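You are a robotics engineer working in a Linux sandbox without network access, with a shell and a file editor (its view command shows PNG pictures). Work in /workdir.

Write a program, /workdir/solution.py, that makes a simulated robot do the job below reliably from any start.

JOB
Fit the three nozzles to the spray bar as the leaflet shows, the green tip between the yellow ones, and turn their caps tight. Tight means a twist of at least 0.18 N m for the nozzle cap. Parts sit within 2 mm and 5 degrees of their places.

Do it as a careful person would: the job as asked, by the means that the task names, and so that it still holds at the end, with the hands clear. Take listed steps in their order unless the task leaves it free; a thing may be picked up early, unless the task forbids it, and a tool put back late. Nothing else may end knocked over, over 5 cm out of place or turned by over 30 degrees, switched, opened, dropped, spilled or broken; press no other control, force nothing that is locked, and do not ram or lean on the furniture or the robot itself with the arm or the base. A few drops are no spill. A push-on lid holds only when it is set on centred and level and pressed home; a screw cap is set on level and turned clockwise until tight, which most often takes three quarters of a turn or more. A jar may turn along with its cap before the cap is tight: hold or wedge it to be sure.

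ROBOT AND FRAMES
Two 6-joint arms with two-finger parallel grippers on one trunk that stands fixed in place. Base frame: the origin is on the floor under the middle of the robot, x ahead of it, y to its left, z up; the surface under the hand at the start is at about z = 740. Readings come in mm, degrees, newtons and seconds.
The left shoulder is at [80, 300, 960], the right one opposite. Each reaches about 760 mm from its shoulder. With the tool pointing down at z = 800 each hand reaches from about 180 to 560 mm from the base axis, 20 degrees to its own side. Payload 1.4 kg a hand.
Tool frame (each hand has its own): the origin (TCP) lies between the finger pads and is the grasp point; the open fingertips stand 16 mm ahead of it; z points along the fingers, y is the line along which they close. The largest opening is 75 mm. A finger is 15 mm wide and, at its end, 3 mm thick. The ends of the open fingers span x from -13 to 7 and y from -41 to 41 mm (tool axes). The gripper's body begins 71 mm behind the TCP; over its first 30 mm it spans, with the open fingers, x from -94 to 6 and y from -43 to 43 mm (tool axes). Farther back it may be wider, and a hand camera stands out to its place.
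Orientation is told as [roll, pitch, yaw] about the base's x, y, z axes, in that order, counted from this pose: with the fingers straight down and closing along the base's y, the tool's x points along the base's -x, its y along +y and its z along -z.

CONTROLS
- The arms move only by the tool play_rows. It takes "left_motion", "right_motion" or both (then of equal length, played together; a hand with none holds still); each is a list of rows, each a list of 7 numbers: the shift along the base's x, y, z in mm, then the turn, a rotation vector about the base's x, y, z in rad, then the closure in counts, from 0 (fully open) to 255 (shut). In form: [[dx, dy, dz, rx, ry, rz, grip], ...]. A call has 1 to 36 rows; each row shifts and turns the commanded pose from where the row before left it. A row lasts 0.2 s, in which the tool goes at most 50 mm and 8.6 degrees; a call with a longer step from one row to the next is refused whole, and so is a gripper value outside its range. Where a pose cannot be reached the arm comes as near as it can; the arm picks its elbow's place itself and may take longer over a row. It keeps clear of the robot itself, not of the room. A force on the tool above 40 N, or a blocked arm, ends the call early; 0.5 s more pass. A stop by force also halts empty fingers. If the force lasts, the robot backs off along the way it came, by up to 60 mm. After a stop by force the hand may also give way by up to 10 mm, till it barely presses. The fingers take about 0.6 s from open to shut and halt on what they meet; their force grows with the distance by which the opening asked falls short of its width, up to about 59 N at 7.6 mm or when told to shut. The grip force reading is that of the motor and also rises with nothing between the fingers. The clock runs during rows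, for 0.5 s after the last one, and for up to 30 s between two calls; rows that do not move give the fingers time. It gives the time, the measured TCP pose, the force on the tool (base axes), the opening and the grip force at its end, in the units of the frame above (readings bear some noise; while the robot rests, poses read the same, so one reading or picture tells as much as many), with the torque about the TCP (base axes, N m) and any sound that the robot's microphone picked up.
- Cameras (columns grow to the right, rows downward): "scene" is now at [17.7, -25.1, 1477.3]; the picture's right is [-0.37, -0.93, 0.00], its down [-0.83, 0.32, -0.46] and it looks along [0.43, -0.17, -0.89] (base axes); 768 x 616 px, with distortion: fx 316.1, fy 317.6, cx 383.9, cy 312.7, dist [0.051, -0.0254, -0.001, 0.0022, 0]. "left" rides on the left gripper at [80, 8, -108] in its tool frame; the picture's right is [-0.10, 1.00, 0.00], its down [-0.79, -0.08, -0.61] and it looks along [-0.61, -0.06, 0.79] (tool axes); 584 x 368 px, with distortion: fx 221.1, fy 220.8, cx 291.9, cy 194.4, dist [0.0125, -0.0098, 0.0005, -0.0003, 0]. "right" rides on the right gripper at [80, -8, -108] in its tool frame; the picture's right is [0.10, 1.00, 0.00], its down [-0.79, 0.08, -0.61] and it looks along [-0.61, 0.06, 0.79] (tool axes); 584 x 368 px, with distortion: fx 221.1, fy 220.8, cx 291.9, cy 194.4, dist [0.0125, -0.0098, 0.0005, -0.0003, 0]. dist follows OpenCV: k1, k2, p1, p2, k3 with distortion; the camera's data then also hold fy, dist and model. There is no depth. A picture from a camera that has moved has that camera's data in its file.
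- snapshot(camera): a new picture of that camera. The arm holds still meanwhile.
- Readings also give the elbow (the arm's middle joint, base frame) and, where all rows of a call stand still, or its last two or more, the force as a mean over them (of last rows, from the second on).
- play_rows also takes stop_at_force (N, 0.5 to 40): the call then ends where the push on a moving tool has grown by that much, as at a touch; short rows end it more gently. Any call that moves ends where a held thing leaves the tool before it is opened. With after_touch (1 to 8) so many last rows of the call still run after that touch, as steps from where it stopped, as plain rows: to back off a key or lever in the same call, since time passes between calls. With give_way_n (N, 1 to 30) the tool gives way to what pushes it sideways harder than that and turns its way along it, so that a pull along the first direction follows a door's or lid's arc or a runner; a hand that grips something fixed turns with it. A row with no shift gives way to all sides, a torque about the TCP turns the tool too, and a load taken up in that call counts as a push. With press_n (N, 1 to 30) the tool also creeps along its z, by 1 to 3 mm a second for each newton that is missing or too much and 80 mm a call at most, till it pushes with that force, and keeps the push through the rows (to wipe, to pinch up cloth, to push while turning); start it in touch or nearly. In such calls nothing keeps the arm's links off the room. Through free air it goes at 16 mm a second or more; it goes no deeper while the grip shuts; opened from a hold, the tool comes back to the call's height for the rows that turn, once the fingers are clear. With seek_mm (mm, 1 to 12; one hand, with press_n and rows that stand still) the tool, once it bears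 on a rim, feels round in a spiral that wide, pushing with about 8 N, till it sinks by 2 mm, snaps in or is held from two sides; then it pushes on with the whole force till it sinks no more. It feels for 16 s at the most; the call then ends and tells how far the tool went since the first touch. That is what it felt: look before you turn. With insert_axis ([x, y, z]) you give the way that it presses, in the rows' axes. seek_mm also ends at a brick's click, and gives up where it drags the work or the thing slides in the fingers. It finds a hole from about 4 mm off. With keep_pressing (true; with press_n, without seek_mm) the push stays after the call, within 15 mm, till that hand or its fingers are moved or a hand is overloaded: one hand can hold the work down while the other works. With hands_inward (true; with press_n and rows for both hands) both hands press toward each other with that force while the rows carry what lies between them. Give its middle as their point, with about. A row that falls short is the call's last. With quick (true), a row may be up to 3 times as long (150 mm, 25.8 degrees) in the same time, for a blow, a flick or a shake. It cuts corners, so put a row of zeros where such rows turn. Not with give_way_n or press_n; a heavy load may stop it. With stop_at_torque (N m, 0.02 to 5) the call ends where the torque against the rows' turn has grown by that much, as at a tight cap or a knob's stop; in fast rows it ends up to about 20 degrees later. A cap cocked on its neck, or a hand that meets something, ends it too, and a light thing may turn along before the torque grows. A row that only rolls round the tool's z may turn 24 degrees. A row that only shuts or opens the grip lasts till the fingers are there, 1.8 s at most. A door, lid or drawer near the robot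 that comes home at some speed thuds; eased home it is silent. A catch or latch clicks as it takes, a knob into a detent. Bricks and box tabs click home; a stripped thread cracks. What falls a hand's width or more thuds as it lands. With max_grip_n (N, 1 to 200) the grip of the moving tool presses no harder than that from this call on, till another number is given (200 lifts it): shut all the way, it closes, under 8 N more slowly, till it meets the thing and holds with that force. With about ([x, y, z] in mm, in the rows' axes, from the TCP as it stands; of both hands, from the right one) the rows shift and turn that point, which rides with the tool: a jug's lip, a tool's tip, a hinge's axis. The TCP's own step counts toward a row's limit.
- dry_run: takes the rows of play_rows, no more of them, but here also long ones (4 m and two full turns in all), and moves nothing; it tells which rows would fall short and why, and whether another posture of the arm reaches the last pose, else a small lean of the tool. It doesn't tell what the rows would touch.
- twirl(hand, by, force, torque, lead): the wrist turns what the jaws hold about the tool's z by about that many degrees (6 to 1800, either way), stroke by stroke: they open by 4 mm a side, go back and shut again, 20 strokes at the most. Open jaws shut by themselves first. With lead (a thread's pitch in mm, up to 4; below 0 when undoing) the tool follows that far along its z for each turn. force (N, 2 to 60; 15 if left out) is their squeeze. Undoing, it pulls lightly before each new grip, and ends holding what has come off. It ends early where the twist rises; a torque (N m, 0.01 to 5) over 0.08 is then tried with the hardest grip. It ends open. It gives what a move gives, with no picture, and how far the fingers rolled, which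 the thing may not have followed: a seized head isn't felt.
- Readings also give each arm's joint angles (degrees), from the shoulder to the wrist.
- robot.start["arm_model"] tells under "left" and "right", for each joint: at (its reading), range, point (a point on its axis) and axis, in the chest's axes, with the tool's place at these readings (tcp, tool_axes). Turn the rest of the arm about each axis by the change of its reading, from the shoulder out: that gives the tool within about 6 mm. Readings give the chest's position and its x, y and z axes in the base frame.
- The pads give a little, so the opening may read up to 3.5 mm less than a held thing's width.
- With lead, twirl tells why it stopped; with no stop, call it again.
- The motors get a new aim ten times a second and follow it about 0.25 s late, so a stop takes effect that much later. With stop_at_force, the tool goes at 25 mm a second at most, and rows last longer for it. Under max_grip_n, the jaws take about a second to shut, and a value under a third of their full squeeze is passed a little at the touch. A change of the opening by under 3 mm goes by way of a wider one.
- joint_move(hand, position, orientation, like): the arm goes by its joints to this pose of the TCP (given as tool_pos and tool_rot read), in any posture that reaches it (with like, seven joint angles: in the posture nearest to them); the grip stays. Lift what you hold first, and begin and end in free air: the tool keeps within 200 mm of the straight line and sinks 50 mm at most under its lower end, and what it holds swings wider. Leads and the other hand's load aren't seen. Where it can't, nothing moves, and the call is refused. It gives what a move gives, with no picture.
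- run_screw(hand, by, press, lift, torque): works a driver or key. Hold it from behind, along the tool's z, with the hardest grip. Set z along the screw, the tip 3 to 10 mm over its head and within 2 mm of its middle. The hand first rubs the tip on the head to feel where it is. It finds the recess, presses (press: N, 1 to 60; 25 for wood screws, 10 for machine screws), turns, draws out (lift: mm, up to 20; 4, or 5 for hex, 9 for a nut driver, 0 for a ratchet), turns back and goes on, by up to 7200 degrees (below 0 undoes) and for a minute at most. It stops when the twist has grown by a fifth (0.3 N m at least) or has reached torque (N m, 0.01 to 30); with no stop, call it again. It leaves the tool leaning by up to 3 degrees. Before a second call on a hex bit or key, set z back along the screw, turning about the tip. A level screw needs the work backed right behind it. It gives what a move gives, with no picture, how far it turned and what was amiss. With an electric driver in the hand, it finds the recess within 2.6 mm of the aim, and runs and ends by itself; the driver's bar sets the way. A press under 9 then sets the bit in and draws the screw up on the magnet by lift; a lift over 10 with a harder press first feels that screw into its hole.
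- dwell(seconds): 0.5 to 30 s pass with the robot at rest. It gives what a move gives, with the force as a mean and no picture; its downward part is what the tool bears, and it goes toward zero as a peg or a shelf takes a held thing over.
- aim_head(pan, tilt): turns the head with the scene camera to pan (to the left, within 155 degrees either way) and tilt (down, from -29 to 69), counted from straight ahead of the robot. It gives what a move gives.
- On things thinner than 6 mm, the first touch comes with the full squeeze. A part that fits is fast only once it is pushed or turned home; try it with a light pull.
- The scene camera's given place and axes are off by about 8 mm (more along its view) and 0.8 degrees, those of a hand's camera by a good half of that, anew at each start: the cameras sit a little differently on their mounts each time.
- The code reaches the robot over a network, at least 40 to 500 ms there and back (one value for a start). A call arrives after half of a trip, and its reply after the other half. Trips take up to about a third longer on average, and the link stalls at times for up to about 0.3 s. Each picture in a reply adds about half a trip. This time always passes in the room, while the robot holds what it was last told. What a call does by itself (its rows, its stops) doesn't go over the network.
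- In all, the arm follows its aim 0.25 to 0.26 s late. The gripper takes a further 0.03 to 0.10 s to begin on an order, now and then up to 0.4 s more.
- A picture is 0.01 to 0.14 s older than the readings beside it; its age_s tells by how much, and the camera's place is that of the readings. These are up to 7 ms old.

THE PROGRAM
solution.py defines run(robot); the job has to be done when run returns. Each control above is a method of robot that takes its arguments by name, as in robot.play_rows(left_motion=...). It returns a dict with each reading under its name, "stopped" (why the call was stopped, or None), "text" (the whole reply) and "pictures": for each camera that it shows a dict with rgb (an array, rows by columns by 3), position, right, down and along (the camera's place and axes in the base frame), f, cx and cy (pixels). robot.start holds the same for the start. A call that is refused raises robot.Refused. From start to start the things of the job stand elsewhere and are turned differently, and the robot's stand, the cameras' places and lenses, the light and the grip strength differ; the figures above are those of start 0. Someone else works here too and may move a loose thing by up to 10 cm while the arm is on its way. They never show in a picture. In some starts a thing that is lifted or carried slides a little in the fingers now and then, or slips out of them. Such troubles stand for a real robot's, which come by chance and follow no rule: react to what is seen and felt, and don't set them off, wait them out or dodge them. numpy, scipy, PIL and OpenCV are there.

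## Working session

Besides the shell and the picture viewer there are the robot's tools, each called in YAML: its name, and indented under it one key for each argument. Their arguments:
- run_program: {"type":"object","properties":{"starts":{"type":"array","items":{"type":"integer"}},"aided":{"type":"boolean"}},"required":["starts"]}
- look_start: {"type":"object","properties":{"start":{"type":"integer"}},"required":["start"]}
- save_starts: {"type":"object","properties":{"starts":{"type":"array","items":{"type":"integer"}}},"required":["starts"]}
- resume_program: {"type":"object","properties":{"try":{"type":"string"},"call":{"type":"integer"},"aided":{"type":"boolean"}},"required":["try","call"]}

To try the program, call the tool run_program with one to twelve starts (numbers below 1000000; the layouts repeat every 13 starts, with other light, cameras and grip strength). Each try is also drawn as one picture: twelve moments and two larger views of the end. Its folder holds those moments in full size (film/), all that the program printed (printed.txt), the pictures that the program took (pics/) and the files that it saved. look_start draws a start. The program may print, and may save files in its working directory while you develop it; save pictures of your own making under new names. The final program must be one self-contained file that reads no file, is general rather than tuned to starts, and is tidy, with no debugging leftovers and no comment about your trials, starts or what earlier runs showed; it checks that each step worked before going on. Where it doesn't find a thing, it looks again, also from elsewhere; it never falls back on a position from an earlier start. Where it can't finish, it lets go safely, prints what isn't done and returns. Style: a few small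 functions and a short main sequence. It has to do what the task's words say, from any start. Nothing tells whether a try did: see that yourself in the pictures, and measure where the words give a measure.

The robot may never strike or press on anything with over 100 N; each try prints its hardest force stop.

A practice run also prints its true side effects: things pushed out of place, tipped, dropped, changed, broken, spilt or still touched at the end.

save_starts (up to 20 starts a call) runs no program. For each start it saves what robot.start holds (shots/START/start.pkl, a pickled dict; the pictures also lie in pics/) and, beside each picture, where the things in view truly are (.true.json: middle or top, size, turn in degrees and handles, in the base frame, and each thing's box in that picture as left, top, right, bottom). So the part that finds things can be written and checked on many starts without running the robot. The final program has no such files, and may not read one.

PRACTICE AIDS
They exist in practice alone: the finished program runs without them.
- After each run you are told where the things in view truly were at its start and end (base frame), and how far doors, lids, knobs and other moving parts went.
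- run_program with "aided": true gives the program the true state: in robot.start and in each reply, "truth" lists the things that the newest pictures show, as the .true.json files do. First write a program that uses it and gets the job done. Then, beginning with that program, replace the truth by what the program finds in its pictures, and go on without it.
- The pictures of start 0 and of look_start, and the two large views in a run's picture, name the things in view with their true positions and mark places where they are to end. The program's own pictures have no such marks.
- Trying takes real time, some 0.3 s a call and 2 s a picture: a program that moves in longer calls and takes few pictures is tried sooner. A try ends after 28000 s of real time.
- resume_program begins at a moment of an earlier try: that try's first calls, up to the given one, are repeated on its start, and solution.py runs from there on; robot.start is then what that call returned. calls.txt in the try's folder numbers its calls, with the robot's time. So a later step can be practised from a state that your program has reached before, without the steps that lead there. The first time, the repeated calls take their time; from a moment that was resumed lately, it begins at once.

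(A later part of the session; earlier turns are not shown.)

```bash
cd /workdir/dev; cat room.py
```

```text
from arms import *


# ---------------------------------------------------------------- the workplace

SLANTS = np.arange(-30, 31, 1.5) * DEG      # how askew the bar and the leaflet may stand


def grid(*axes):
    return [a.ravel() for a in np.meshgrid(*axes, indexing="ij")]


def flat(position, yaw=0.0):
    return frame(position, rot(yaw * Z))


def block(pose, centre, half, radius=0.0, axes=np.eye(3)):
    """A box whose edges along its z are rounded; with no width of its own it is a cylinder."""
    return inv(pose @ frame(centre, axes)), np.array(half, float), radius


def corners(solid):
    to_local, half, radius = solid
    return apply(inv(to_local), np.array(list(itertools.product((-1, 1), repeat=3))) * (half + (radius, radius, 0)))


def distance(solids, points):
    """How far each point lies outside the nearest solid."""
    nearest = np.full(points.shape[:-1], 999.0)
    for to_local, half, radius in solids:
        x, y, z = np.moveaxis(np.abs(apply(to_local, points)) - half, -1, 0)
        side = np.hypot(np.maximum(x, 0), np.maximum(y, 0)) + np.minimum(np.maximum(x, y), 0) - radius
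        outside = np.hypot(np.maximum(side, 0), np.maximum(z, 0)) + np.minimum(np.maximum(side, z), 0)
        nearest = np.minimum(nearest, outside)
    return nearest


def find_slab(view, merit, level, size, yaws, farthest):
    """The pose of the level rectangle that is best filled with merit and has none around it, and that contrast."""
    x, y = np.meshgrid(np.arange(230, 900, 3.0), np.arange(-720, 720, 3.0), indexing="ij")
    top = view.sample(np.float32(merit * ~view.hidden), np.dstack([x, y, level + 0 * x]))
    around, best = np.dstack(np.mgrid[-240:241:3, -240:241:3]), (0.0, None)
    for yaw in yaws:
        outside = (np.abs(around @ rot(yaw * Z)[:2, :2]) - np.array(size) / 2).max(-1)
        inner, border = np.clip(0.5 - outside / 3, 0, 1), np.clip(2.5 - np.abs(outside - 7.5) / 3, 0, 1)
        contrast = cv2.filter2D(top, -1, inner / inner.sum() - border / border.sum(), borderType=cv2.BORDER_CONSTANT)
        k = (contrast * (x < farthest)).argmax()
        if contrast.flat[k] > best[0]:
            best = contrast.flat[k], flat((x.flat[k], y.flat[k], level), yaw)
    return best


class Part:
    """A loose part. Its pose is that of its foot, and `cov` tells how well that is known."""

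    def __init__(self, kind, pose, cov=None):
        self.kind, self.pose, self.cov = kind, pose, cov
        self.shy = np.zeros(3)      # how far from its middle it is pinched, to keep the fingers off the bar

    @property
    def centre(self):
        return apply(self.pose, self.kind.height / 2 * Z)

    @property
    def upright(self):
        return self.pose[2, 2] > 0.88

    @property
    def lying(self):
        return abs(self.pose[2, 2]) < 0.7

    @property
    def opening(self):
        return self.kind.opening - 6 * (self.upright and self.shy.any())

    def rims(self):
        return apply(self.pose, self.kind.shape.circles[:, :3])

    def on_level(self, level):
        part = copy.copy(self)
        part.pose = shifted(self.pose, (level - self.rims()[:, 2].min()) * Z)
        return part

    def balls(self):
        radius = min(self.kind.radius, self.kind.height / 2)
        heights = np.outer((radius, self.kind.height - radius), Z)
        ring = (self.kind.radius - radius) * np.array([X, Y, -X, -Y])
        centres = apply(self.pose, np.unique((heights[:, None] + ring).reshape(-1, 3), axis=0))
        return np.c_[centres, np.full(len(centres), radius)]


class Room:
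    """What stands on the table, and free ways for the arms between it."""

    def __init__(self, robot):
        self.robot, self.arms = robot, [Arm(robot, "left"), Arm(robot, "right")]
        self.bar = self.leaflet = self.holder = None
        self.parts, self.fitted, self.tight, self.calibrated = [], [[], [], []], [False] * 3, False
        self.unsure = None      # a kind and a socket's index, while it is open whether such a part sits there
        self.setbacks, self.tried, self.random = 0, [], np.random.default_rng(0)

    def varied(self, cost):
        """After setbacks, costs get some play, so that the next attempt differs from the last."""
        return cost + 0.3 * min(self.setbacks, 4) * self.random.random(np.shape(cost))

    def tries(self, part):
        """How often a part has been gone for at the place where it is now."""
        return sum(kind is part.kind and np.linalg.norm(place - part.centre) < 15 for kind, place in self.tried)

    def by_bar(self, point):
        return (np.abs(apply(inv(self.bar), point)[:2]) < (62, 240)).all()

    def other(self, arm):
        return self.arms[arm is self.arms[0]]

    def socket(self, index):
        return self.bar @ frame(SOCKET_Y[index] * Y)

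    def bar_shape(self):
        return bar_shape([not kinds for kinds in self.fitted])

    def fitted_parts(self):
        return [Part(kind, self.socket(k) @ frame(kind.seat * Z))
                for k, kinds in enumerate(self.fitted) for kind in kinds]

    def leaflet_solids(self):
        if self.leaflet is None:
            return []
        return [block(self.leaflet, (74, 0, 132), (3, 212, 153), 0, rot(29 * DEG * Y)),
                block(self.leaflet, (105, 0, 5), (95, 212, 5))]

    def solids(self, without=None):
        """The obstacles, but for the part or socket at the point `without`."""
        trunk = block(np.eye(4), (0, 0, 800), (170, 160, 130))
        if self.bar is None:
            return [trunk]
        small = [block(self.bar, (0, y, -20), (0, 0, 20), 12.6) for y in SOCKET_Y]
        small += [block(frame(part.centre), (0, 0, 0), (0, 0, 15), part.kind.radius + 4) for part in self.parts]
        small += [block(part.pose, 10 * Z, 14 * Z, part.kind.radius) for part in self.fitted_parts()]
        solids = [solid for solid in small if without is None or np.hypot(*apply(solid[0], without)[:2]) > 14]
        solids += [block(self.bar, (0, 18, -49), (0, 0, 232), 13, rot(np.pi / 2 * X))]
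        for y in SOCKET_Y:
            solids += [block(self.bar, (0, y, -49), (15, 16, 16)),
                       block(self.bar, (-15, y, -49), (0, 0, 15), 10.6, rot(np.pi / 2 * Y))]
        for y in (168, -168):
            solids += [block(self.bar, (0, y, -57), (18, 11, 26)), block(self.bar, (0, y, -83), (48, 12, 5))]
        if self.holder is not None:
            on_it = without is not None and self.level(without) > TABLE
            solids += [block(self.holder, (0, 0, -8), (60, 75, 5 if on_it else 18))]
        return solids + self.leaflet_solids() + [trunk]

    def level(self, point):
        """The height of what a part at this point rests on: a socket's mouth, the holder or the table."""
        if point[2] > SOCKET_TOP - 15:
            return SOCKET_TOP - 3
        return TABLE + 8 * (self.holder is not None and (np.abs(apply(inv(self.holder), point)[:2]) < (62, 77)).all())

    def clearance(self, arm, q, opening=None, without=None, other_at=None):
        """How far the arm stays from everything, the other arm included; fingertips may near the table."""
        points, radii = arm.body(q, opening)
        table = points[..., 2] - TABLE + 8 * (radii < 2.5)
        clear = (np.minimum(distance(self.solids(without), points), table) - radii).min(-1)
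        other = self.other(arm)
        for centre, radius in zip(*other.body(other.q if other_at is None else other_at)):
            if radius > 5:
                clear = np.minimum(clear, (np.linalg.norm(points - centre, axis=-1) - radii).min(-1) - radius - 10)
        return clear

    def rate(self, arm, poses, **options):
        """The joint angles and clearances for these poses; out of reach counts as no clearance."""
        q, reached = arm.chain.inverse(poses)
        clear = np.full(reached.shape, -99.0)
        clear[reached] = self.clearance(arm, q[reached], **options)
        return q, clear

    def travel(self, arm, goal, without=None, speed=180.0):
        """Takes the tool to a pose by the shortest way that keeps clear of everything."""
        ends = arm.q, arm.chain.inverse(goal)[0]
        detours = []
        for end in ends:
            tool = arm.chain.forward(end)[0]
            back = unit((arm.chain.base - tool[:3, 3]) * (1, 1, 0))
            up, away = grid((0, 30, 70, 130), (0, 60, 140))
            q, clear = self.rate(arm, shifted(tool, np.outer(up, Z) + np.outer(away, back)), without=without)
            detours.append([end] + list(q[clear > 10]))
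        home = [[], [arm.chain.inverse(arm.home())[0]]]
        routes = [np.array([ends[0], a] + via + [b, ends[1]]) for a, b, via in itertools.product(*detours, home)]
        routes.sort(key=lambda route: np.linalg.norm(np.diff(route, axis=0), axis=1).sum())
        at_ends, best = self.clearance(arm, np.array(ends), without=without), (-np.inf, None)
        for route in routes:
            q = np.vstack([np.linspace(a, b, int(np.abs(b - a).max() / (1.5 * DEG)) + 2)
                           for a, b in zip(route, route[1:])])
            tcp = arm.chain.forward(q)[0][:, :3, 3]
            leeway = np.linalg.norm(tcp[:, None] - tcp[[0, -1]], axis=2) * 0.15 + at_ends - 3
            spare = (self.clearance(arm, q, without=without) - np.minimum(leeway.min(1), 25)).min()
            best = max(best, (spare, route), key=lambda pair: pair[0])
            if spare >= 0:
                break
        if best[0] < -12:
            raise Trouble(f"the {arm.side} arm has no free way")
        arm.go(best[1][1:], speed)
        arm.lag, arm.to_bar = np.zeros(3), np.eye(4)

    def park(self, *arms):
        for arm in sorted(arms, key=lambda arm: arm.tool[0, 3]):
            if np.linalg.norm(gap(arm.tool, arm.home())[:3]) > 40:
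                self.travel(arm, arm.home())
                arm.reset()

    def overview(self, pan):
        """A picture from the head, with all that lies beyond the table's edges hidden."""
        self.robot.aim_head(pan=pan, tilt=55)
        view = View(self.robot.snapshot(camera="scene")["pictures"]["scene"])
        x, y = grid(np.arange(260, 600, 10), np.arange(-400, 400, 10))
        view.table = np.median(view.sample(view.colours(), np.c_[x, y, TABLE + 0 * x]), 0)
        bare = np.uint8((np.abs(view.colours()) < (0.17, 0.12, 0.5)).all(-1))
        labels = cv2.connectedComponents(cv2.erode(bare, np.ones((3, 3), np.uint8)))[1]
        table = np.argwhere(labels == np.bincount(labels.ravel(), minlength=2)[1:].argmax() + 1)[:, ::-1]
        view.hidden = cv2.fillConvexPoly(np.zeros_like(bare), cv2.convexHull(table.astype(np.int32)), 1) == 0
        return view

    def align(self, view):
        """Finds the bar in an overview and, by it, sets the head camera's pose right."""
        red, _, bright = np.moveaxis(view.colours(), -1, 0)
        _, pipe = find_slab(view, (red > 0.12) & (bright < 0.1), SOCKET_TOP - 49, (24, 430), SLANTS, 750)
        if pipe is None:
            return False
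        fit = search_outline(self.bar_shape(), BAR_TINT, view, shifted(pipe, 49 * Z),
                             spread((40, 40, 25), (0.01, 0.01, 3)), 25, (0.98, 1.02))
        if fit.share < 0.5:
            return False
        if self.bar is None:
            ray = fit.pose[:3, 3] - view.eye
            self.bar = shifted(fit.pose, ray * (SOCKET_TOP - fit.pose[2, 3]) / ray[2])
        view.pose = self.bar @ inv(fit.pose) @ view.pose
        return True

    def spot_parts(self, view, level=TABLE):
        """The loose parts that a view shows, roughly placed."""
        barb, parts = block(self.bar, (0, 232, -49), (7, 22, 7)), []
        for kind in KINDS:
            fitted = [block(self.socket(k), 4 * Z, 15 * Z, kind.radius + 1) for k in range(3) if kind in self.fitted[k]]
            for pixels in view.blobs(kind, map(corners, self.leaflet_solids() + [barb] + fitted)):
                centre = view.on_level(pixels.mean(0), level + kind.height / 2 + 2)
                area = len(pixels) * (view.local(centre)[2] / view.focal[0]) ** 2
                apart = all(part.kind is not kind or np.linalg.norm(part.centre - centre) > 22 for part in parts)
                if 200 < centre[0] < 760 and 25 < area < 12 * kind.radius * kind.height and apart:
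                    parts.append(Part(kind, frame(centre - kind.height / 2 * Z), spread((9, 9, 5), 0.5)))
        return parts

    def survey(self):
        """Takes the arms out of the way and notes where the things are now."""
        self.park(*self.arms)
        for pan in (0, 20, -20):
            view = self.overview(pan)
            if self.align(view):
                break
        else:
            raise Trouble("the spray bar is not to be seen")
        red, _, bright = np.moveaxis(view.colours(), -1, 0)
        white = (red > 0.25) & (bright > 0.15)
        contrast, foot = find_slab(view, white, TABLE, (30, 420), SLANTS, 800)
        self.leaflet = foot @ frame(-15 * X) if contrast > 0.15 else None
        self.parts = self.spot_parts(view)
        contrast, holder = find_slab(view, white, TABLE + 8, (120, 150), np.arange(-90, 90, 3) * DEG, 740)
        self.holder = holder if contrast > 0.35 else None

    def look(self, arm, by_bar=False):
        """A hand's picture; its pose is set right by the bar in it, or else as in the last one from here."""
        view, other = arm.look(), self.other(arm)
        view.hidden |= view.shadow(finger_hulls(other.tool, other.opening))
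        if by_bar:
            fit = self.sight_bar(view)
            log("   bar", fit.share, fit.met, gap(fit.pose, self.bar)[:3])
            view.placed = fit.share > 0.45 and fit.met > 25
            arm.to_bar = self.bar @ inv(fit.pose) if view.placed else arm.to_bar
        view.pose = arm.to_bar @ view.pose
        return view

    def sight_bar(self, view, doubt=1.0):
        """Where the bar seems to be in a hand's view."""
        others = [(part.kind.shape, part.pose) for part in self.fitted_parts() if part.kind is not STRAINER]
        others += [(arm.load.kind.shape, arm.tool @ arm.load.pose) for arm in self.arms if arm.load]
        cov = spread(12 * doubt, 2.5 * doubt)
        return search_outline(self.bar_shape(), BAR_TINT, view, self.bar, cov, int(12 * doubt), others=others)

    def lookouts(self, arm, count):
        """Poses, as unlike as may be, from which an arm's camera sees the bar."""
        index, turn, elevation, far = grid(range(3), np.array([-35, 0, 35]) * DEG, np.array([28, 45, 62]) * DEG,
                                           (210, 290))
        target = np.array([apply(self.socket(k), -30 * Z) for k in index])
        bearing = np.arctan2(*(target - arm.chain.base).T[1::-1])
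        q, clear = self.rate(arm, arm.vantage(target, bearing + turn, elevation, far, 76 * DEG - elevation))
        q = q[(clear > 45) & (q[:, 2] > 25 * DEG)]
        chosen = [q[np.linalg.norm(q - q.mean(0), axis=1).argmin()]]
        while len(chosen) < count:
            chosen.append(q[np.linalg.norm(q[:, None] - chosen, axis=2).min(1).argmax()])
        return arm.chain.forward(np.array(chosen))[0]

    def adjust(self, sightings, seen_from_head):
        """Finds the joints' offsets and the bar's place that explain all sightings of the bar."""
        def misfit(x):
            self.bar = nudged(seen_from_head, np.r_[x[12:14], 0, 0, 0, x[14]])
            for arm, offsets in zip(self.arms, np.split(x[:12], 2)):
                arm.offsets = offsets
            return np.concatenate([x / scale] + [whiten @ gap(arm.chain.forward(q + arm.offsets)[0] @ bar, self.bar)
                                                 for arm, q, bar, whiten in sightings])

        scale = np.r_[np.tile([1, 1.5, 1.5, 3, 3, 3], 2) * DEG, 10, 10, 0.7 * DEG]
        start = np.r_[self.arms[0].offsets, self.arms[1].offsets, gap(self.bar, seen_from_head)[[0, 1, 5]]]
        return misfit(least_squares(misfit, start, x_scale=scale, loss="soft_l1", f_scale=1.5).x)[15:]

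    def calibrate(self):
        """Brings both arms and the head into one frame with the bar."""
        self.survey()
        seen_from_head, sightings = self.bar, []
        for arm in self.arms:
            for y in (330, 230, 430, 130):
                self.travel(arm, frame((235, y * arm.sign, 850), heading(0, -12 * DEG)))
                if arm.find_mount():
                    break
            else:
                raise Trouble(f"the {arm.side} camera does not show its fingertips")
            count = 0
            for pose in self.lookouts(arm, 8):
                self.travel(arm, pose)
                fit = self.sight_bar(arm.look(), doubt=(4.0, 2.5, 1.5)[min(count, 2)])
                if fit.share > 0.5 and fit.met > 80:
                    A, count = lever(fit.pose[:3, 3] - arm.tool[:3, 3]), count + 1
                    whiten = np.linalg.inv(np.linalg.cholesky(fit.cov + A @ spread(1.0, 0.35) @ A.T))
                    sightings.append((arm, arm.q - arm.offsets, inv(arm.tool) @ fit.pose, whiten))
                    self.adjust(sightings, seen_from_head)
                log("sight", arm.side, fit.share, fit.met, gap(fit.pose, self.bar), arm.offsets / DEG)
            if count < 4:
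                raise Trouble(f"the {arm.side} camera does not find the bar")
            self.travel(arm, arm.home())
        log("misfit", self.adjust(sightings, seen_from_head).reshape(-1, 6).std(0), self.bar[:3, 3])
        self.calibrated = True
```

```bash
cd /workdir/dev; sed -n 1,340p job.py
```

```text
from room import *


# ---------------------------------------------------------------- choosing grasps and places

YAWS = np.arange(-180, 180, 7.5) * DEG
TILTS = np.arange(-30, 56, 5) * DEG
FINGER_CORNERS = np.array([(7, 0, 13), (-5, 0, 13)])


def bearing_to(arm, point):
    return np.arctan2(*(point - arm.chain.base).T[1::-1])


def wrapped(angle):
    return (angle + np.pi) % (2 * np.pi) - np.pi


def in_sight(room, eyes, target):
    """Whether nothing on the table stands between these eyes and the target."""
    points = target + unit(eyes - target)[..., None, :] * np.arange(4, 130, 5)[:, None]
    return distance(room.solids(target), points).min(-1) > 3


def grasp_poses(part, yaw, tilt):
    """The tool's poses that pinch a part."""
    kind, R = part.kind, heading(yaw, tilt)
    droop = -(R @ (FINGER_CORNERS - PAD).T)[..., 2, :].min(-1)
    point = apply(part.pose, (kind.pinch + 7 if part.upright else kind.waist) * Z) + part.shy
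    floor = part.pose[2, 3] + kind.pinch if part.upright else part.rims()[:, 2].min() + 0.5
    height = floor + droop if part.upright else np.maximum(floor + droop, point[2])
    return frame(point * (1, 1, 0) + height[..., None] * Z - R @ PAD, R)


def squared(part, yaw, endwise=None):
    """A part as fingers that face along yaw will turn it when they shut: a lying one along or across them."""
    if not part.lying:
        return part
    off = (yaw - np.arctan2(part.pose[1, 2], part.pose[0, 2]) + np.pi / 2) % np.pi - np.pi / 2
    endwise = abs(off) > 55 * DEG if endwise is None else endwise
    return Part(part.kind, turned(part.pose, (off - endwise * np.copysign(np.pi / 2, off)) * Z, part.centre))


def strain(room, arm, poses, least, **options):
    """How awkward these poses are with the other arm parked: infinite if they leave less than `least` free."""
    other = room.other(arm)
    q, clear = room.rate(arm, poses, other_at=other.chain.inverse(other.home())[0], **options)
    cost = 6 / np.clip(clear, 1, 12) + 8 * np.maximum(38 * DEG - q[..., 2], 0) + 0.3 * np.abs(q[..., 4:]).sum(-1)
    return np.where(clear > least, cost, np.inf)


def grasps(room, arm, part):
    """The yaws and tilts at which an arm can pinch a loose part, and the cost of each."""
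    part, axis = part.on_level(room.level(part.centre)), part.pose[:3, 2]
    line = np.arctan2(axis[1], axis[0]) if part.lying else 0.0
    yaw, tilt = grid(line + YAWS, TILTS)
    heights = (0, 6, 12, 18, 26, 35, 45) if room.by_bar(part.centre) else (0, 18, 45)
    poses = np.array([shifted(grasp_poses(part, yaw + SWIRL * (up % 45), tilt), up * Z) for up in heights])
    cost = strain(room, arm, poses, 1.0, opening=part.opening, without=part.centre).max(0)
    good = np.isfinite(cost)
    hidden = ~in_sight(room, (poses[:, good] @ arm.mount)[..., :3, 3], part.centre)
    askew = 8 * np.sin(2 * (yaw[good] - line)) ** 2 * part.lying
    return yaw[good], tilt[good], room.varied(cost[good] + 1.5 * hidden.mean(0) + askew)


def berths(room, arm, kind, index):
    """The cost of holding a part in a socket, for each yaw (rows) and tilt (columns)."""
    part = Part(kind, room.socket(index) @ frame(min(kind.depth, CAP.seat) * Z))
    poses = grasp_poses(part, *grid(YAWS, TILTS))
    cost = strain(room, arm, poses, 5.0, opening=kind.opening, without=part.centre)
    return np.where(arm.chain.inverse(shifted(poses, 45 * Z))[1], cost, np.inf).reshape(len(YAWS), len(TILTS))


def fitting_costs(room, arm, kind, index):
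    """For each tilt, the cost of fitting a part with it; there must be some yaws to choose from."""
    return np.sort(berths(room, arm, kind, index), axis=0)[4] + np.abs(TILTS - 38 * DEG)


def placings(room, arm, fitter, axes, kind):
    """Places on the table (spot, tool's axes) and the cost of each for every way a part's axis may lie in the hand.

    The part should end standing where `fitter` reaches it, or else lying in line with the arm.
    """
    x, y = grid(np.arange(290, 480, 45), np.arange(-450, 451, 50))
    spots = np.c_[x, y, TABLE + 11 + 0 * x]
    spots = spots[distance(room.solids(), spots) > 45]
    k, turn, tilt = grid(range(len(spots)), np.array([-80, -40, 0, 40, 80]) * DEG, TILTS)
    spot, bearing = spots[k], bearing_to(arm, spots[k])
    R = heading(bearing + turn, tilt)
    cost = strain(room, arm, shifted(frame(spot - R @ PAD, R), np.array([0, 40])[:, None, None] * Z), 4.0, opening=50)
    cost = cost.max(0)
    good = np.isfinite(cost)
    ahead = np.ma.masked_array(tilt, ~good | (turn != 0)).reshape(len(spots), -1)
    least, most = ahead.min(1).filled(np.pi)[k[good]], ahead.max(1).filled(-np.pi)[k[good]]
    spot, bearing, R, cost = spot[good], bearing[good], R[good], cost[good]
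    axis = np.einsum("mij,nj->nmi", R, axes)
    lean, line = np.arccos(np.clip(axis[..., 2], -1, 1)), np.arctan2(axis[..., 1], axis[..., 0]) - bearing
    reach = np.linalg.norm((spot - fitter.chain.base)[:, :2], axis=1)
    standing = 3 * (lean / kind.steady) ** 2 + np.minimum(np.abs(reach - 420) / 60, 4)
    raised = np.where(np.cos(line) > 0, TILTS.max() - least, most - TILTS.min())      # by the next grasp
    lying = 9 + 5 * np.abs(lean - kind.lying) + 3 * np.abs(np.sin(line)) + 8 * np.maximum(85 * DEG - raised, 0)
    return spot, R, cost + (spot[:, 0] < 300) + np.where(lean < kind.steady, standing, lying)


def plan(room, part, index):
    """The arm, yaw and tilt with which to pick a part, and the arm that is to fit it, if it cannot go straight in."""
    ways = {arm: grasps(room, arm, part) for arm in room.arms}
    fitting = {arm: fitting_costs(room, arm, part.kind, index) for arm in room.arms}
    fitter, best = min(fitting, key=lambda arm: fitting[arm].min()), (np.inf,)
    for straight, (arm, (yaw, tilt, cost)) in itertools.product((True, False)[not part.upright:], ways.items()):
        if straight:
            cost = cost + fitting[arm][np.abs(tilt[:, None] - TILTS).argmin(1)]
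        elif len(cost) and best[0] > 5:
            few = np.argsort(cost)[:250]
            yaw, tilt, cost = yaw[few], tilt[few], cost[few]
            axes = np.array([squared(part, way).pose[:3, 2] for way in yaw])
            axes = np.einsum("ni,nij->nj", axes, heading(yaw, tilt))
            cost = cost + 3 + placings(room, arm, fitter, axes, part.kind)[2].min(1, initial=np.inf)
        else:
            continue
        if cost.min(initial=np.inf) < best[0]:
            best = cost.min(), arm, yaw[cost.argmin()], tilt[cost.argmin()], None if straight else fitter
    log("plan", part.kind.name, part.centre, "->", index, best[0], *([best[1].side, best[2] / DEG, best[3] / DEG, best[4] is None] if best[1:] else []))
    return best[1:]


# ---------------------------------------------------------------- finding, picking and setting down a part

def resting_poses(kind, centre, level):
    """The ways in which a part can rest on a level, with its middle above the given point."""
    ways = [np.eye(3), rot(np.pi * X)] + [rot(k * np.pi / 6 * Z) @ rot(kind.lying * Y) for k in range(12)]
    return [Part(kind, frame(centre - kind.height / 2 * R[:, 2], R)).on_level(level).pose for R in ways]


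def refit(part, view, drift, span=0, others=()):
    """Fits a part to a new view; the arm's way there may have been misjudged by `drift`."""
    cov = part.cov + spread(drift, 0.3)
    if span:
        return search_outline(part.kind.shape, part.kind.tint, view, part.pose, cov, span, others=others)
    return fit_outline(part.kind.shape, part.kind.tint, [view], part.pose, cov, others=others)


def viewpoints(room, target):
    """An arm, and two poses from which its camera sees a target from different sides."""
    turn, elevation, far, below = grid(np.arange(-60, 61, 15) * DEG, np.array([21, 35, 50, 65]) * DEG,
                                       (175, 215, 265), np.array([16, 28]) * DEG)
    options = []
    for arm in room.arms:
        poses = arm.vantage(target, bearing_to(arm, target) + turn, elevation, far, 52 * DEG + below - elevation)
        eyes = (poses @ arm.mount)[:, :3, 3]
        q, clear = room.rate(arm, poses, opening=75)
        good = (clear > 22) & in_sight(room, eyes, target)
        cost = far / 200 + np.abs(turn) / 6 + (elevation < 30 * DEG) + 3 * np.maximum(35 * DEG - q[:, 2], 0)
        rays, cost = unit(eyes[good] - target), room.varied(cost[good])
        if good.sum() > 1:
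            merit = np.minimum(np.arccos(np.clip(rays @ rays.T, -1, 1)), 0.7) * 3 - cost - cost[:, None]
            pair = np.unravel_index(merit.argmax(), merit.shape)
            options.append((merit.max() - np.linalg.norm(target - arm.chain.base) / 300, arm, poses[good][list(pair)]))
    if not options:
        raise Trouble("no hand can look there")
    return max(options, key=lambda option: option[0])[1:]


def present(view, kind, fit):
    """Whether a fitted part is really there: its outline must lie on edges, and its colour within it."""
    coverage = view.coverage(kind, Part(kind, fit.pose).rims())
    log("   cover", kind.name[:3], coverage, fit.share)
    return fit.share > 0.2 and fit.share + coverage > 0.7


def views_of(room, target):
    """A hand's pictures of a target from two sides."""
    arm, poses = viewpoints(room, target)
    room.park(room.other(arm))
    arm.jaws(75)
    views = []
    for pose in poses:
        room.travel(arm, pose)
        views.append(room.look(arm, room.by_bar(target)))
    return views


def right_way_up(cap, views):
    """A cap's outline is the same either way up, but its open side is dark within a narrow rim."""
    view = max(views, key=lambda view: abs(unit(view.eye - cap.centre) @ cap.pose[:3, 2]))
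    from_top = (view.eye - cap.centre) @ cap.pose[:3, 2] > 0
    ring = rot(np.outer(np.arange(24) * 15 * DEG, Z)) @ X
    inner, rim = (np.median(view.sample(view.rgb[..., 0], apply(cap.pose, r * ring + from_top * CAP.height * Z)))
                  for r in (10, 14.8))
    log("   face", inner / rim)
    return turned(cap.pose, np.pi * cap.pose[:3, 0], cap.centre) if (inner < 0.8 * rim) == from_top else cap.pose


def identify(room, part, views):
    """Learns from close views where and how a part rests; tells whether it is there at all."""
    kind, centre = part.kind, part.centre
    for view in views:
        near = [seen.centre for seen in room.spot_parts(view, room.level(centre)) if seen.kind is kind]
        found = min(near, key=lambda seen: np.linalg.norm(seen - centre), default=np.inf)
        if np.linalg.norm(found - centre) > 36:
            return False
        centre = found
    best, bar = (-1.0, None), [(room.bar_shape(), room.bar)]
    for pose in resting_poses(kind, centre, room.level(centre)):
        guess, score = Part(kind, pose, spread((6, 6, 4), 6 if abs(pose[2, 2]) > 0.9 else (5, 5, 15))), 0.0
        for view in views[::-1] + views[1:]:
            fit = refit(guess, view, 1.2, 9, bar)
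            guess, score = Part(kind, fit.pose, fit.cov), score + fit.share / 3
        best = max(best, (score + 0.05 * guess.upright, guess), key=lambda pair: pair[0])
    score, guess = best
    log("inspect", kind.name, score, guess.centre, guess.pose[:3, 2], truth(room, guess.centre))
    if score < 0.45:
        raise Trouble(f"the {kind.name} does not show clearly")
    part.pose, part.cov = right_way_up(guess, views) if kind is CAP else guess.pose, spread(2, 0.7)
    if part.pose[2, 2] > np.cos(7 * DEG):
        part.pose = turned(part.pose, swing(part.pose[:3, 2], Z), part.centre)
    if room.by_bar(part.centre) and room.level(part.centre) == TABLE:
        part.shy = 3 * np.sign(apply(inv(room.bar), part.centre)[0]) * room.bar[:3, 0]
    return True


def pick(room, arm, part, yaw, tilt):
    """Closes in on a part under the eye of the hand's camera, pinches it and lifts it."""
    kind, bar = part.kind, [(room.bar_shape(), room.bar)]
    room.park(room.other(arm))
    arm.jaws(part.opening)
    starts = shifted(grasp_poses(part, yaw, tilt), np.array([[110], [75], [45]]) * Z)
    good = arm.chain.inverse(starts)[1] & in_sight(room, (starts @ arm.mount)[:, :3, 3], part.centre)
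    room.travel(arm, starts[np.flatnonzero(good).max(initial=0) if good.any() else 2], part.centre)
    for height, drift, span in [(15, 4.0, 16)] + [(0, 0.8, 0)] * 5:
        view = room.look(arm, room.by_bar(part.centre))
        if in_sight(room, view.eye, part.centre):
            fit = refit(part, view, 0.8 if view.placed else drift, span, bar)
            if not present(view, kind, fit):
                raise Trouble(f"the {kind.name} is no longer where it was")
            part.pose, part.cov = fit.pose, fit.cov
            log("  seen", fit.share, part.centre)
        goal = inv(arm.to_bar) @ shifted(grasp_poses(part, yaw, tilt), height * Z)
        miss = gap(goal, arm.tool)[:3] @ rot(yaw * Z)
        log("  pick", height, miss, arm.lag, room.clearance(arm, arm.chain.inverse(arm.to_bar @ arm.tool)[0], without=part.centre))
        if (np.abs(miss) < (2.0, 1.5, 1.5)).all():
            break
        arm.lower(goal, 35 - height, part.centre)
    if np.abs(gap(goal, arm.tool)[:3]).max() > 5:
        raise Trouble(f"the fingers do not get to the {kind.name}")
    arm.jaws(0, max_grip_n=25)
    log("  width", arm.opening, apply(inv(arm.to_bar @ arm.tool), part.centre), truth(room, part.centre))
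    if not 7 < arm.opening < max(2 * kind.radius, kind.height * part.lying) + 3:
        raise Trouble(f"the fingers missed the {kind.name}")
    hold = inv(arm.to_bar @ arm.tool) @ squared(part, yaw, abs(arm.opening - kind.height) < 1.5).pose
    arm.load = Part(kind, shifted(hold, -Part(kind, hold).centre[1] * Y))
    room.parts = [loose for loose in room.parts if loose is not part]
    arm.slide(shifted(arm.tool, 40 * Z + 2 * part.shy), 60)


def shoves(room, arm, part):
    """The merit and the poses of an arm's best stroke that moves a part into the open with one finger.

    The open hand lies on its side, so that its lower finger reaches in under the bar; that finger
    pushes with its end, or sideways with its straight edge.
    """
    yaw, tilt, side, sideways = grid(np.arange(-75, 76, 7.5) * DEG, np.arange(50, 66, 5) * DEG, (1, -1), (0, 1))
    R, ahead = heading(yaw, tilt) @ rot(np.outer(side, np.pi / 2 * Z)), rot(np.outer(yaw, Z)) @ X
    way = np.where(sideways[:, None], R[:, :, 0], ahead)
    touch = np.einsum("nij,nj->ni", R, np.c_[1 + 6 * sideways, -39 * side, 13 - 8 * sideways])
    touch[:, 2] = R[:, 2] @ (13 * Z) - 40.5 * side * R[:, 2, 1]
    aim = part.centre * (1, 1, 0) + (room.level(part.centre) + 2) * Z - touch
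    moves = np.arange(-12, 69, 4.0)[:, None, None] * way
    stroke = aim + moves - max(part.kind.radius, part.lying * part.kind.height / 2) * way
    poses = frame(np.vstack([stroke[0] - np.arange(48, 0, -6)[:, None, None] * ahead, stroke]), R)
    free = np.isfinite(strain(room, arm, poses, 3.0, opening=75, without=part.centre))
    solids, balls = room.solids(part.centre), part.on_level(room.level(part.centre)).balls()
    free[12:] &= (distance(solids, balls[:, :3] + moves[4:, :, None]) - balls[:, 3]).min(-1) > -2
    ends = (part.centre + moves) * (1, 1, 0) + (SOCKET_TOP - 49) * Z
    space = distance(solids, ends) - 22 * (apply(inv(room.bar), ends)[..., 0] > 0)
    merit = room.varied(np.minimum(space, 32) / 4 - np.linalg.norm(moves, axis=-1) / 80)[5:]
    merit[~np.logical_and.accumulate(free)[13:]] = -np.inf
    last, k = np.unravel_index(merit.argmax(), merit.shape)
    log("  shoves", arm.side, merit.max(), yaw[k] / DEG, tilt[k] / DEG, side[k], sideways[k], apply(inv(room.bar), ends[5 + last, k]))
    return merit.max(), arm, poses[[0, 8, 13 + last], k]


def shove(room, part):
    """Moves a part that cannot be pinched where it is."""
    merit, arm, poses = max((shoves(room, arm, part) for arm in room.arms), key=lambda option: option[0])
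    if not np.isfinite(merit):
        raise Trouble(f"no hand can get at the {part.kind.name}")
    room.park(room.other(arm))
    arm.jaws(75)
    room.travel(arm, shifted(poses[0], 12 * Z))
    room.look(arm, room.by_bar(part.centre))
    try:
        for pose in poses:
            arm.slide(inv(arm.to_bar) @ pose, 30)
            log("  shove", gap(arm.to_bar @ arm.tool, pose)[:3], arm.reply[arm.side + "_contact_force"])
    finally:
        for pose in (poses[1], poses[0], shifted(poses[0], 12 * Z)):
            arm.slide(inv(arm.to_bar) @ pose, 60)


def set_down(room, arm, fitter):
    """Puts the load on a free spot of the table, standing if it can."""
    load = arm.load
    spot, R, cost = placings(room, arm, fitter, load.pose[None, :3, 2], load.kind)
    if not len(spot):
        raise Trouble(f"there is no room for the {load.kind.name}")
    spot, R = spot[cost.argmin()], R[cost.argmin()]
    lowest = (np.vstack([load.rims(), FINGER_CORNERS]) @ R.T)[:, 2].min()
    goal = frame((spot - R @ PAD) * (1, 1, 0) + (TABLE - lowest) * Z, R)
    room.park(room.other(arm))
    room.travel(arm, shifted(goal, 30 * Z))
    for depth in (5, 9, 13, 17):
        arm.slide(shifted(goal, -depth * Z), 25)
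        log("  set down", cost.min(), spot, tilt_of(R) / DEG, depth, gap(arm.tool, goal)[:3])
        if arm.tool[2, 3] - goal[2, 3] + depth > 3.5:
            break
    room.parts.append(Part(load.kind, arm.tool @ load.pose))
    arm.release(arm.opening + 22)
    log("  stands", truth(room, spot))


# ---------------------------------------------------------------- fitting a part

def holding_poses(arm, place, yaws):
    """The tool's poses that bring its load upright to a place, facing these ways."""
    hold = inv(arm.load.pose)
    return frame(place, rot((np.asarray(yaws)[..., None] - yaw_of(hold)) * Z)) @ hold


def watch_poses(room, arm, work, target):
    """The best cost and the best few poses at which the other hand sees a target from the side of this hand's work."""
    other, q = room.other(arm), arm.chain.inverse(work)[0]
    turn, elevation, far, below, skew = grid(np.arange(45, 136, 15) * DEG, np.array([15, 25]) * DEG,
                                             (180, 220, 260, 310, 370), np.array([8, 22]) * DEG,
                                             np.array([-30, 0, 30]) * DEG)
    poses = other.vantage(target, yaw_of(work) + arm.sign * turn, elevation, far, 52 * DEG + below - elevation, skew)
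    clear = room.rate(other, poses, opening=0, other_at=q)[1]
    cost = far / 200 / np.sin(turn) + 0.2 * np.abs(skew) + 0.3 * ((skew == 0) & (below < 0.2))
    cost[(clear < 25) | ~in_sight(room, (poses @ other.mount)[:, :3, 3], target + 12 * Z)] = np.inf
    sides = [np.where(turn == side, cost, np.inf) for side in np.unique(turn)]
```

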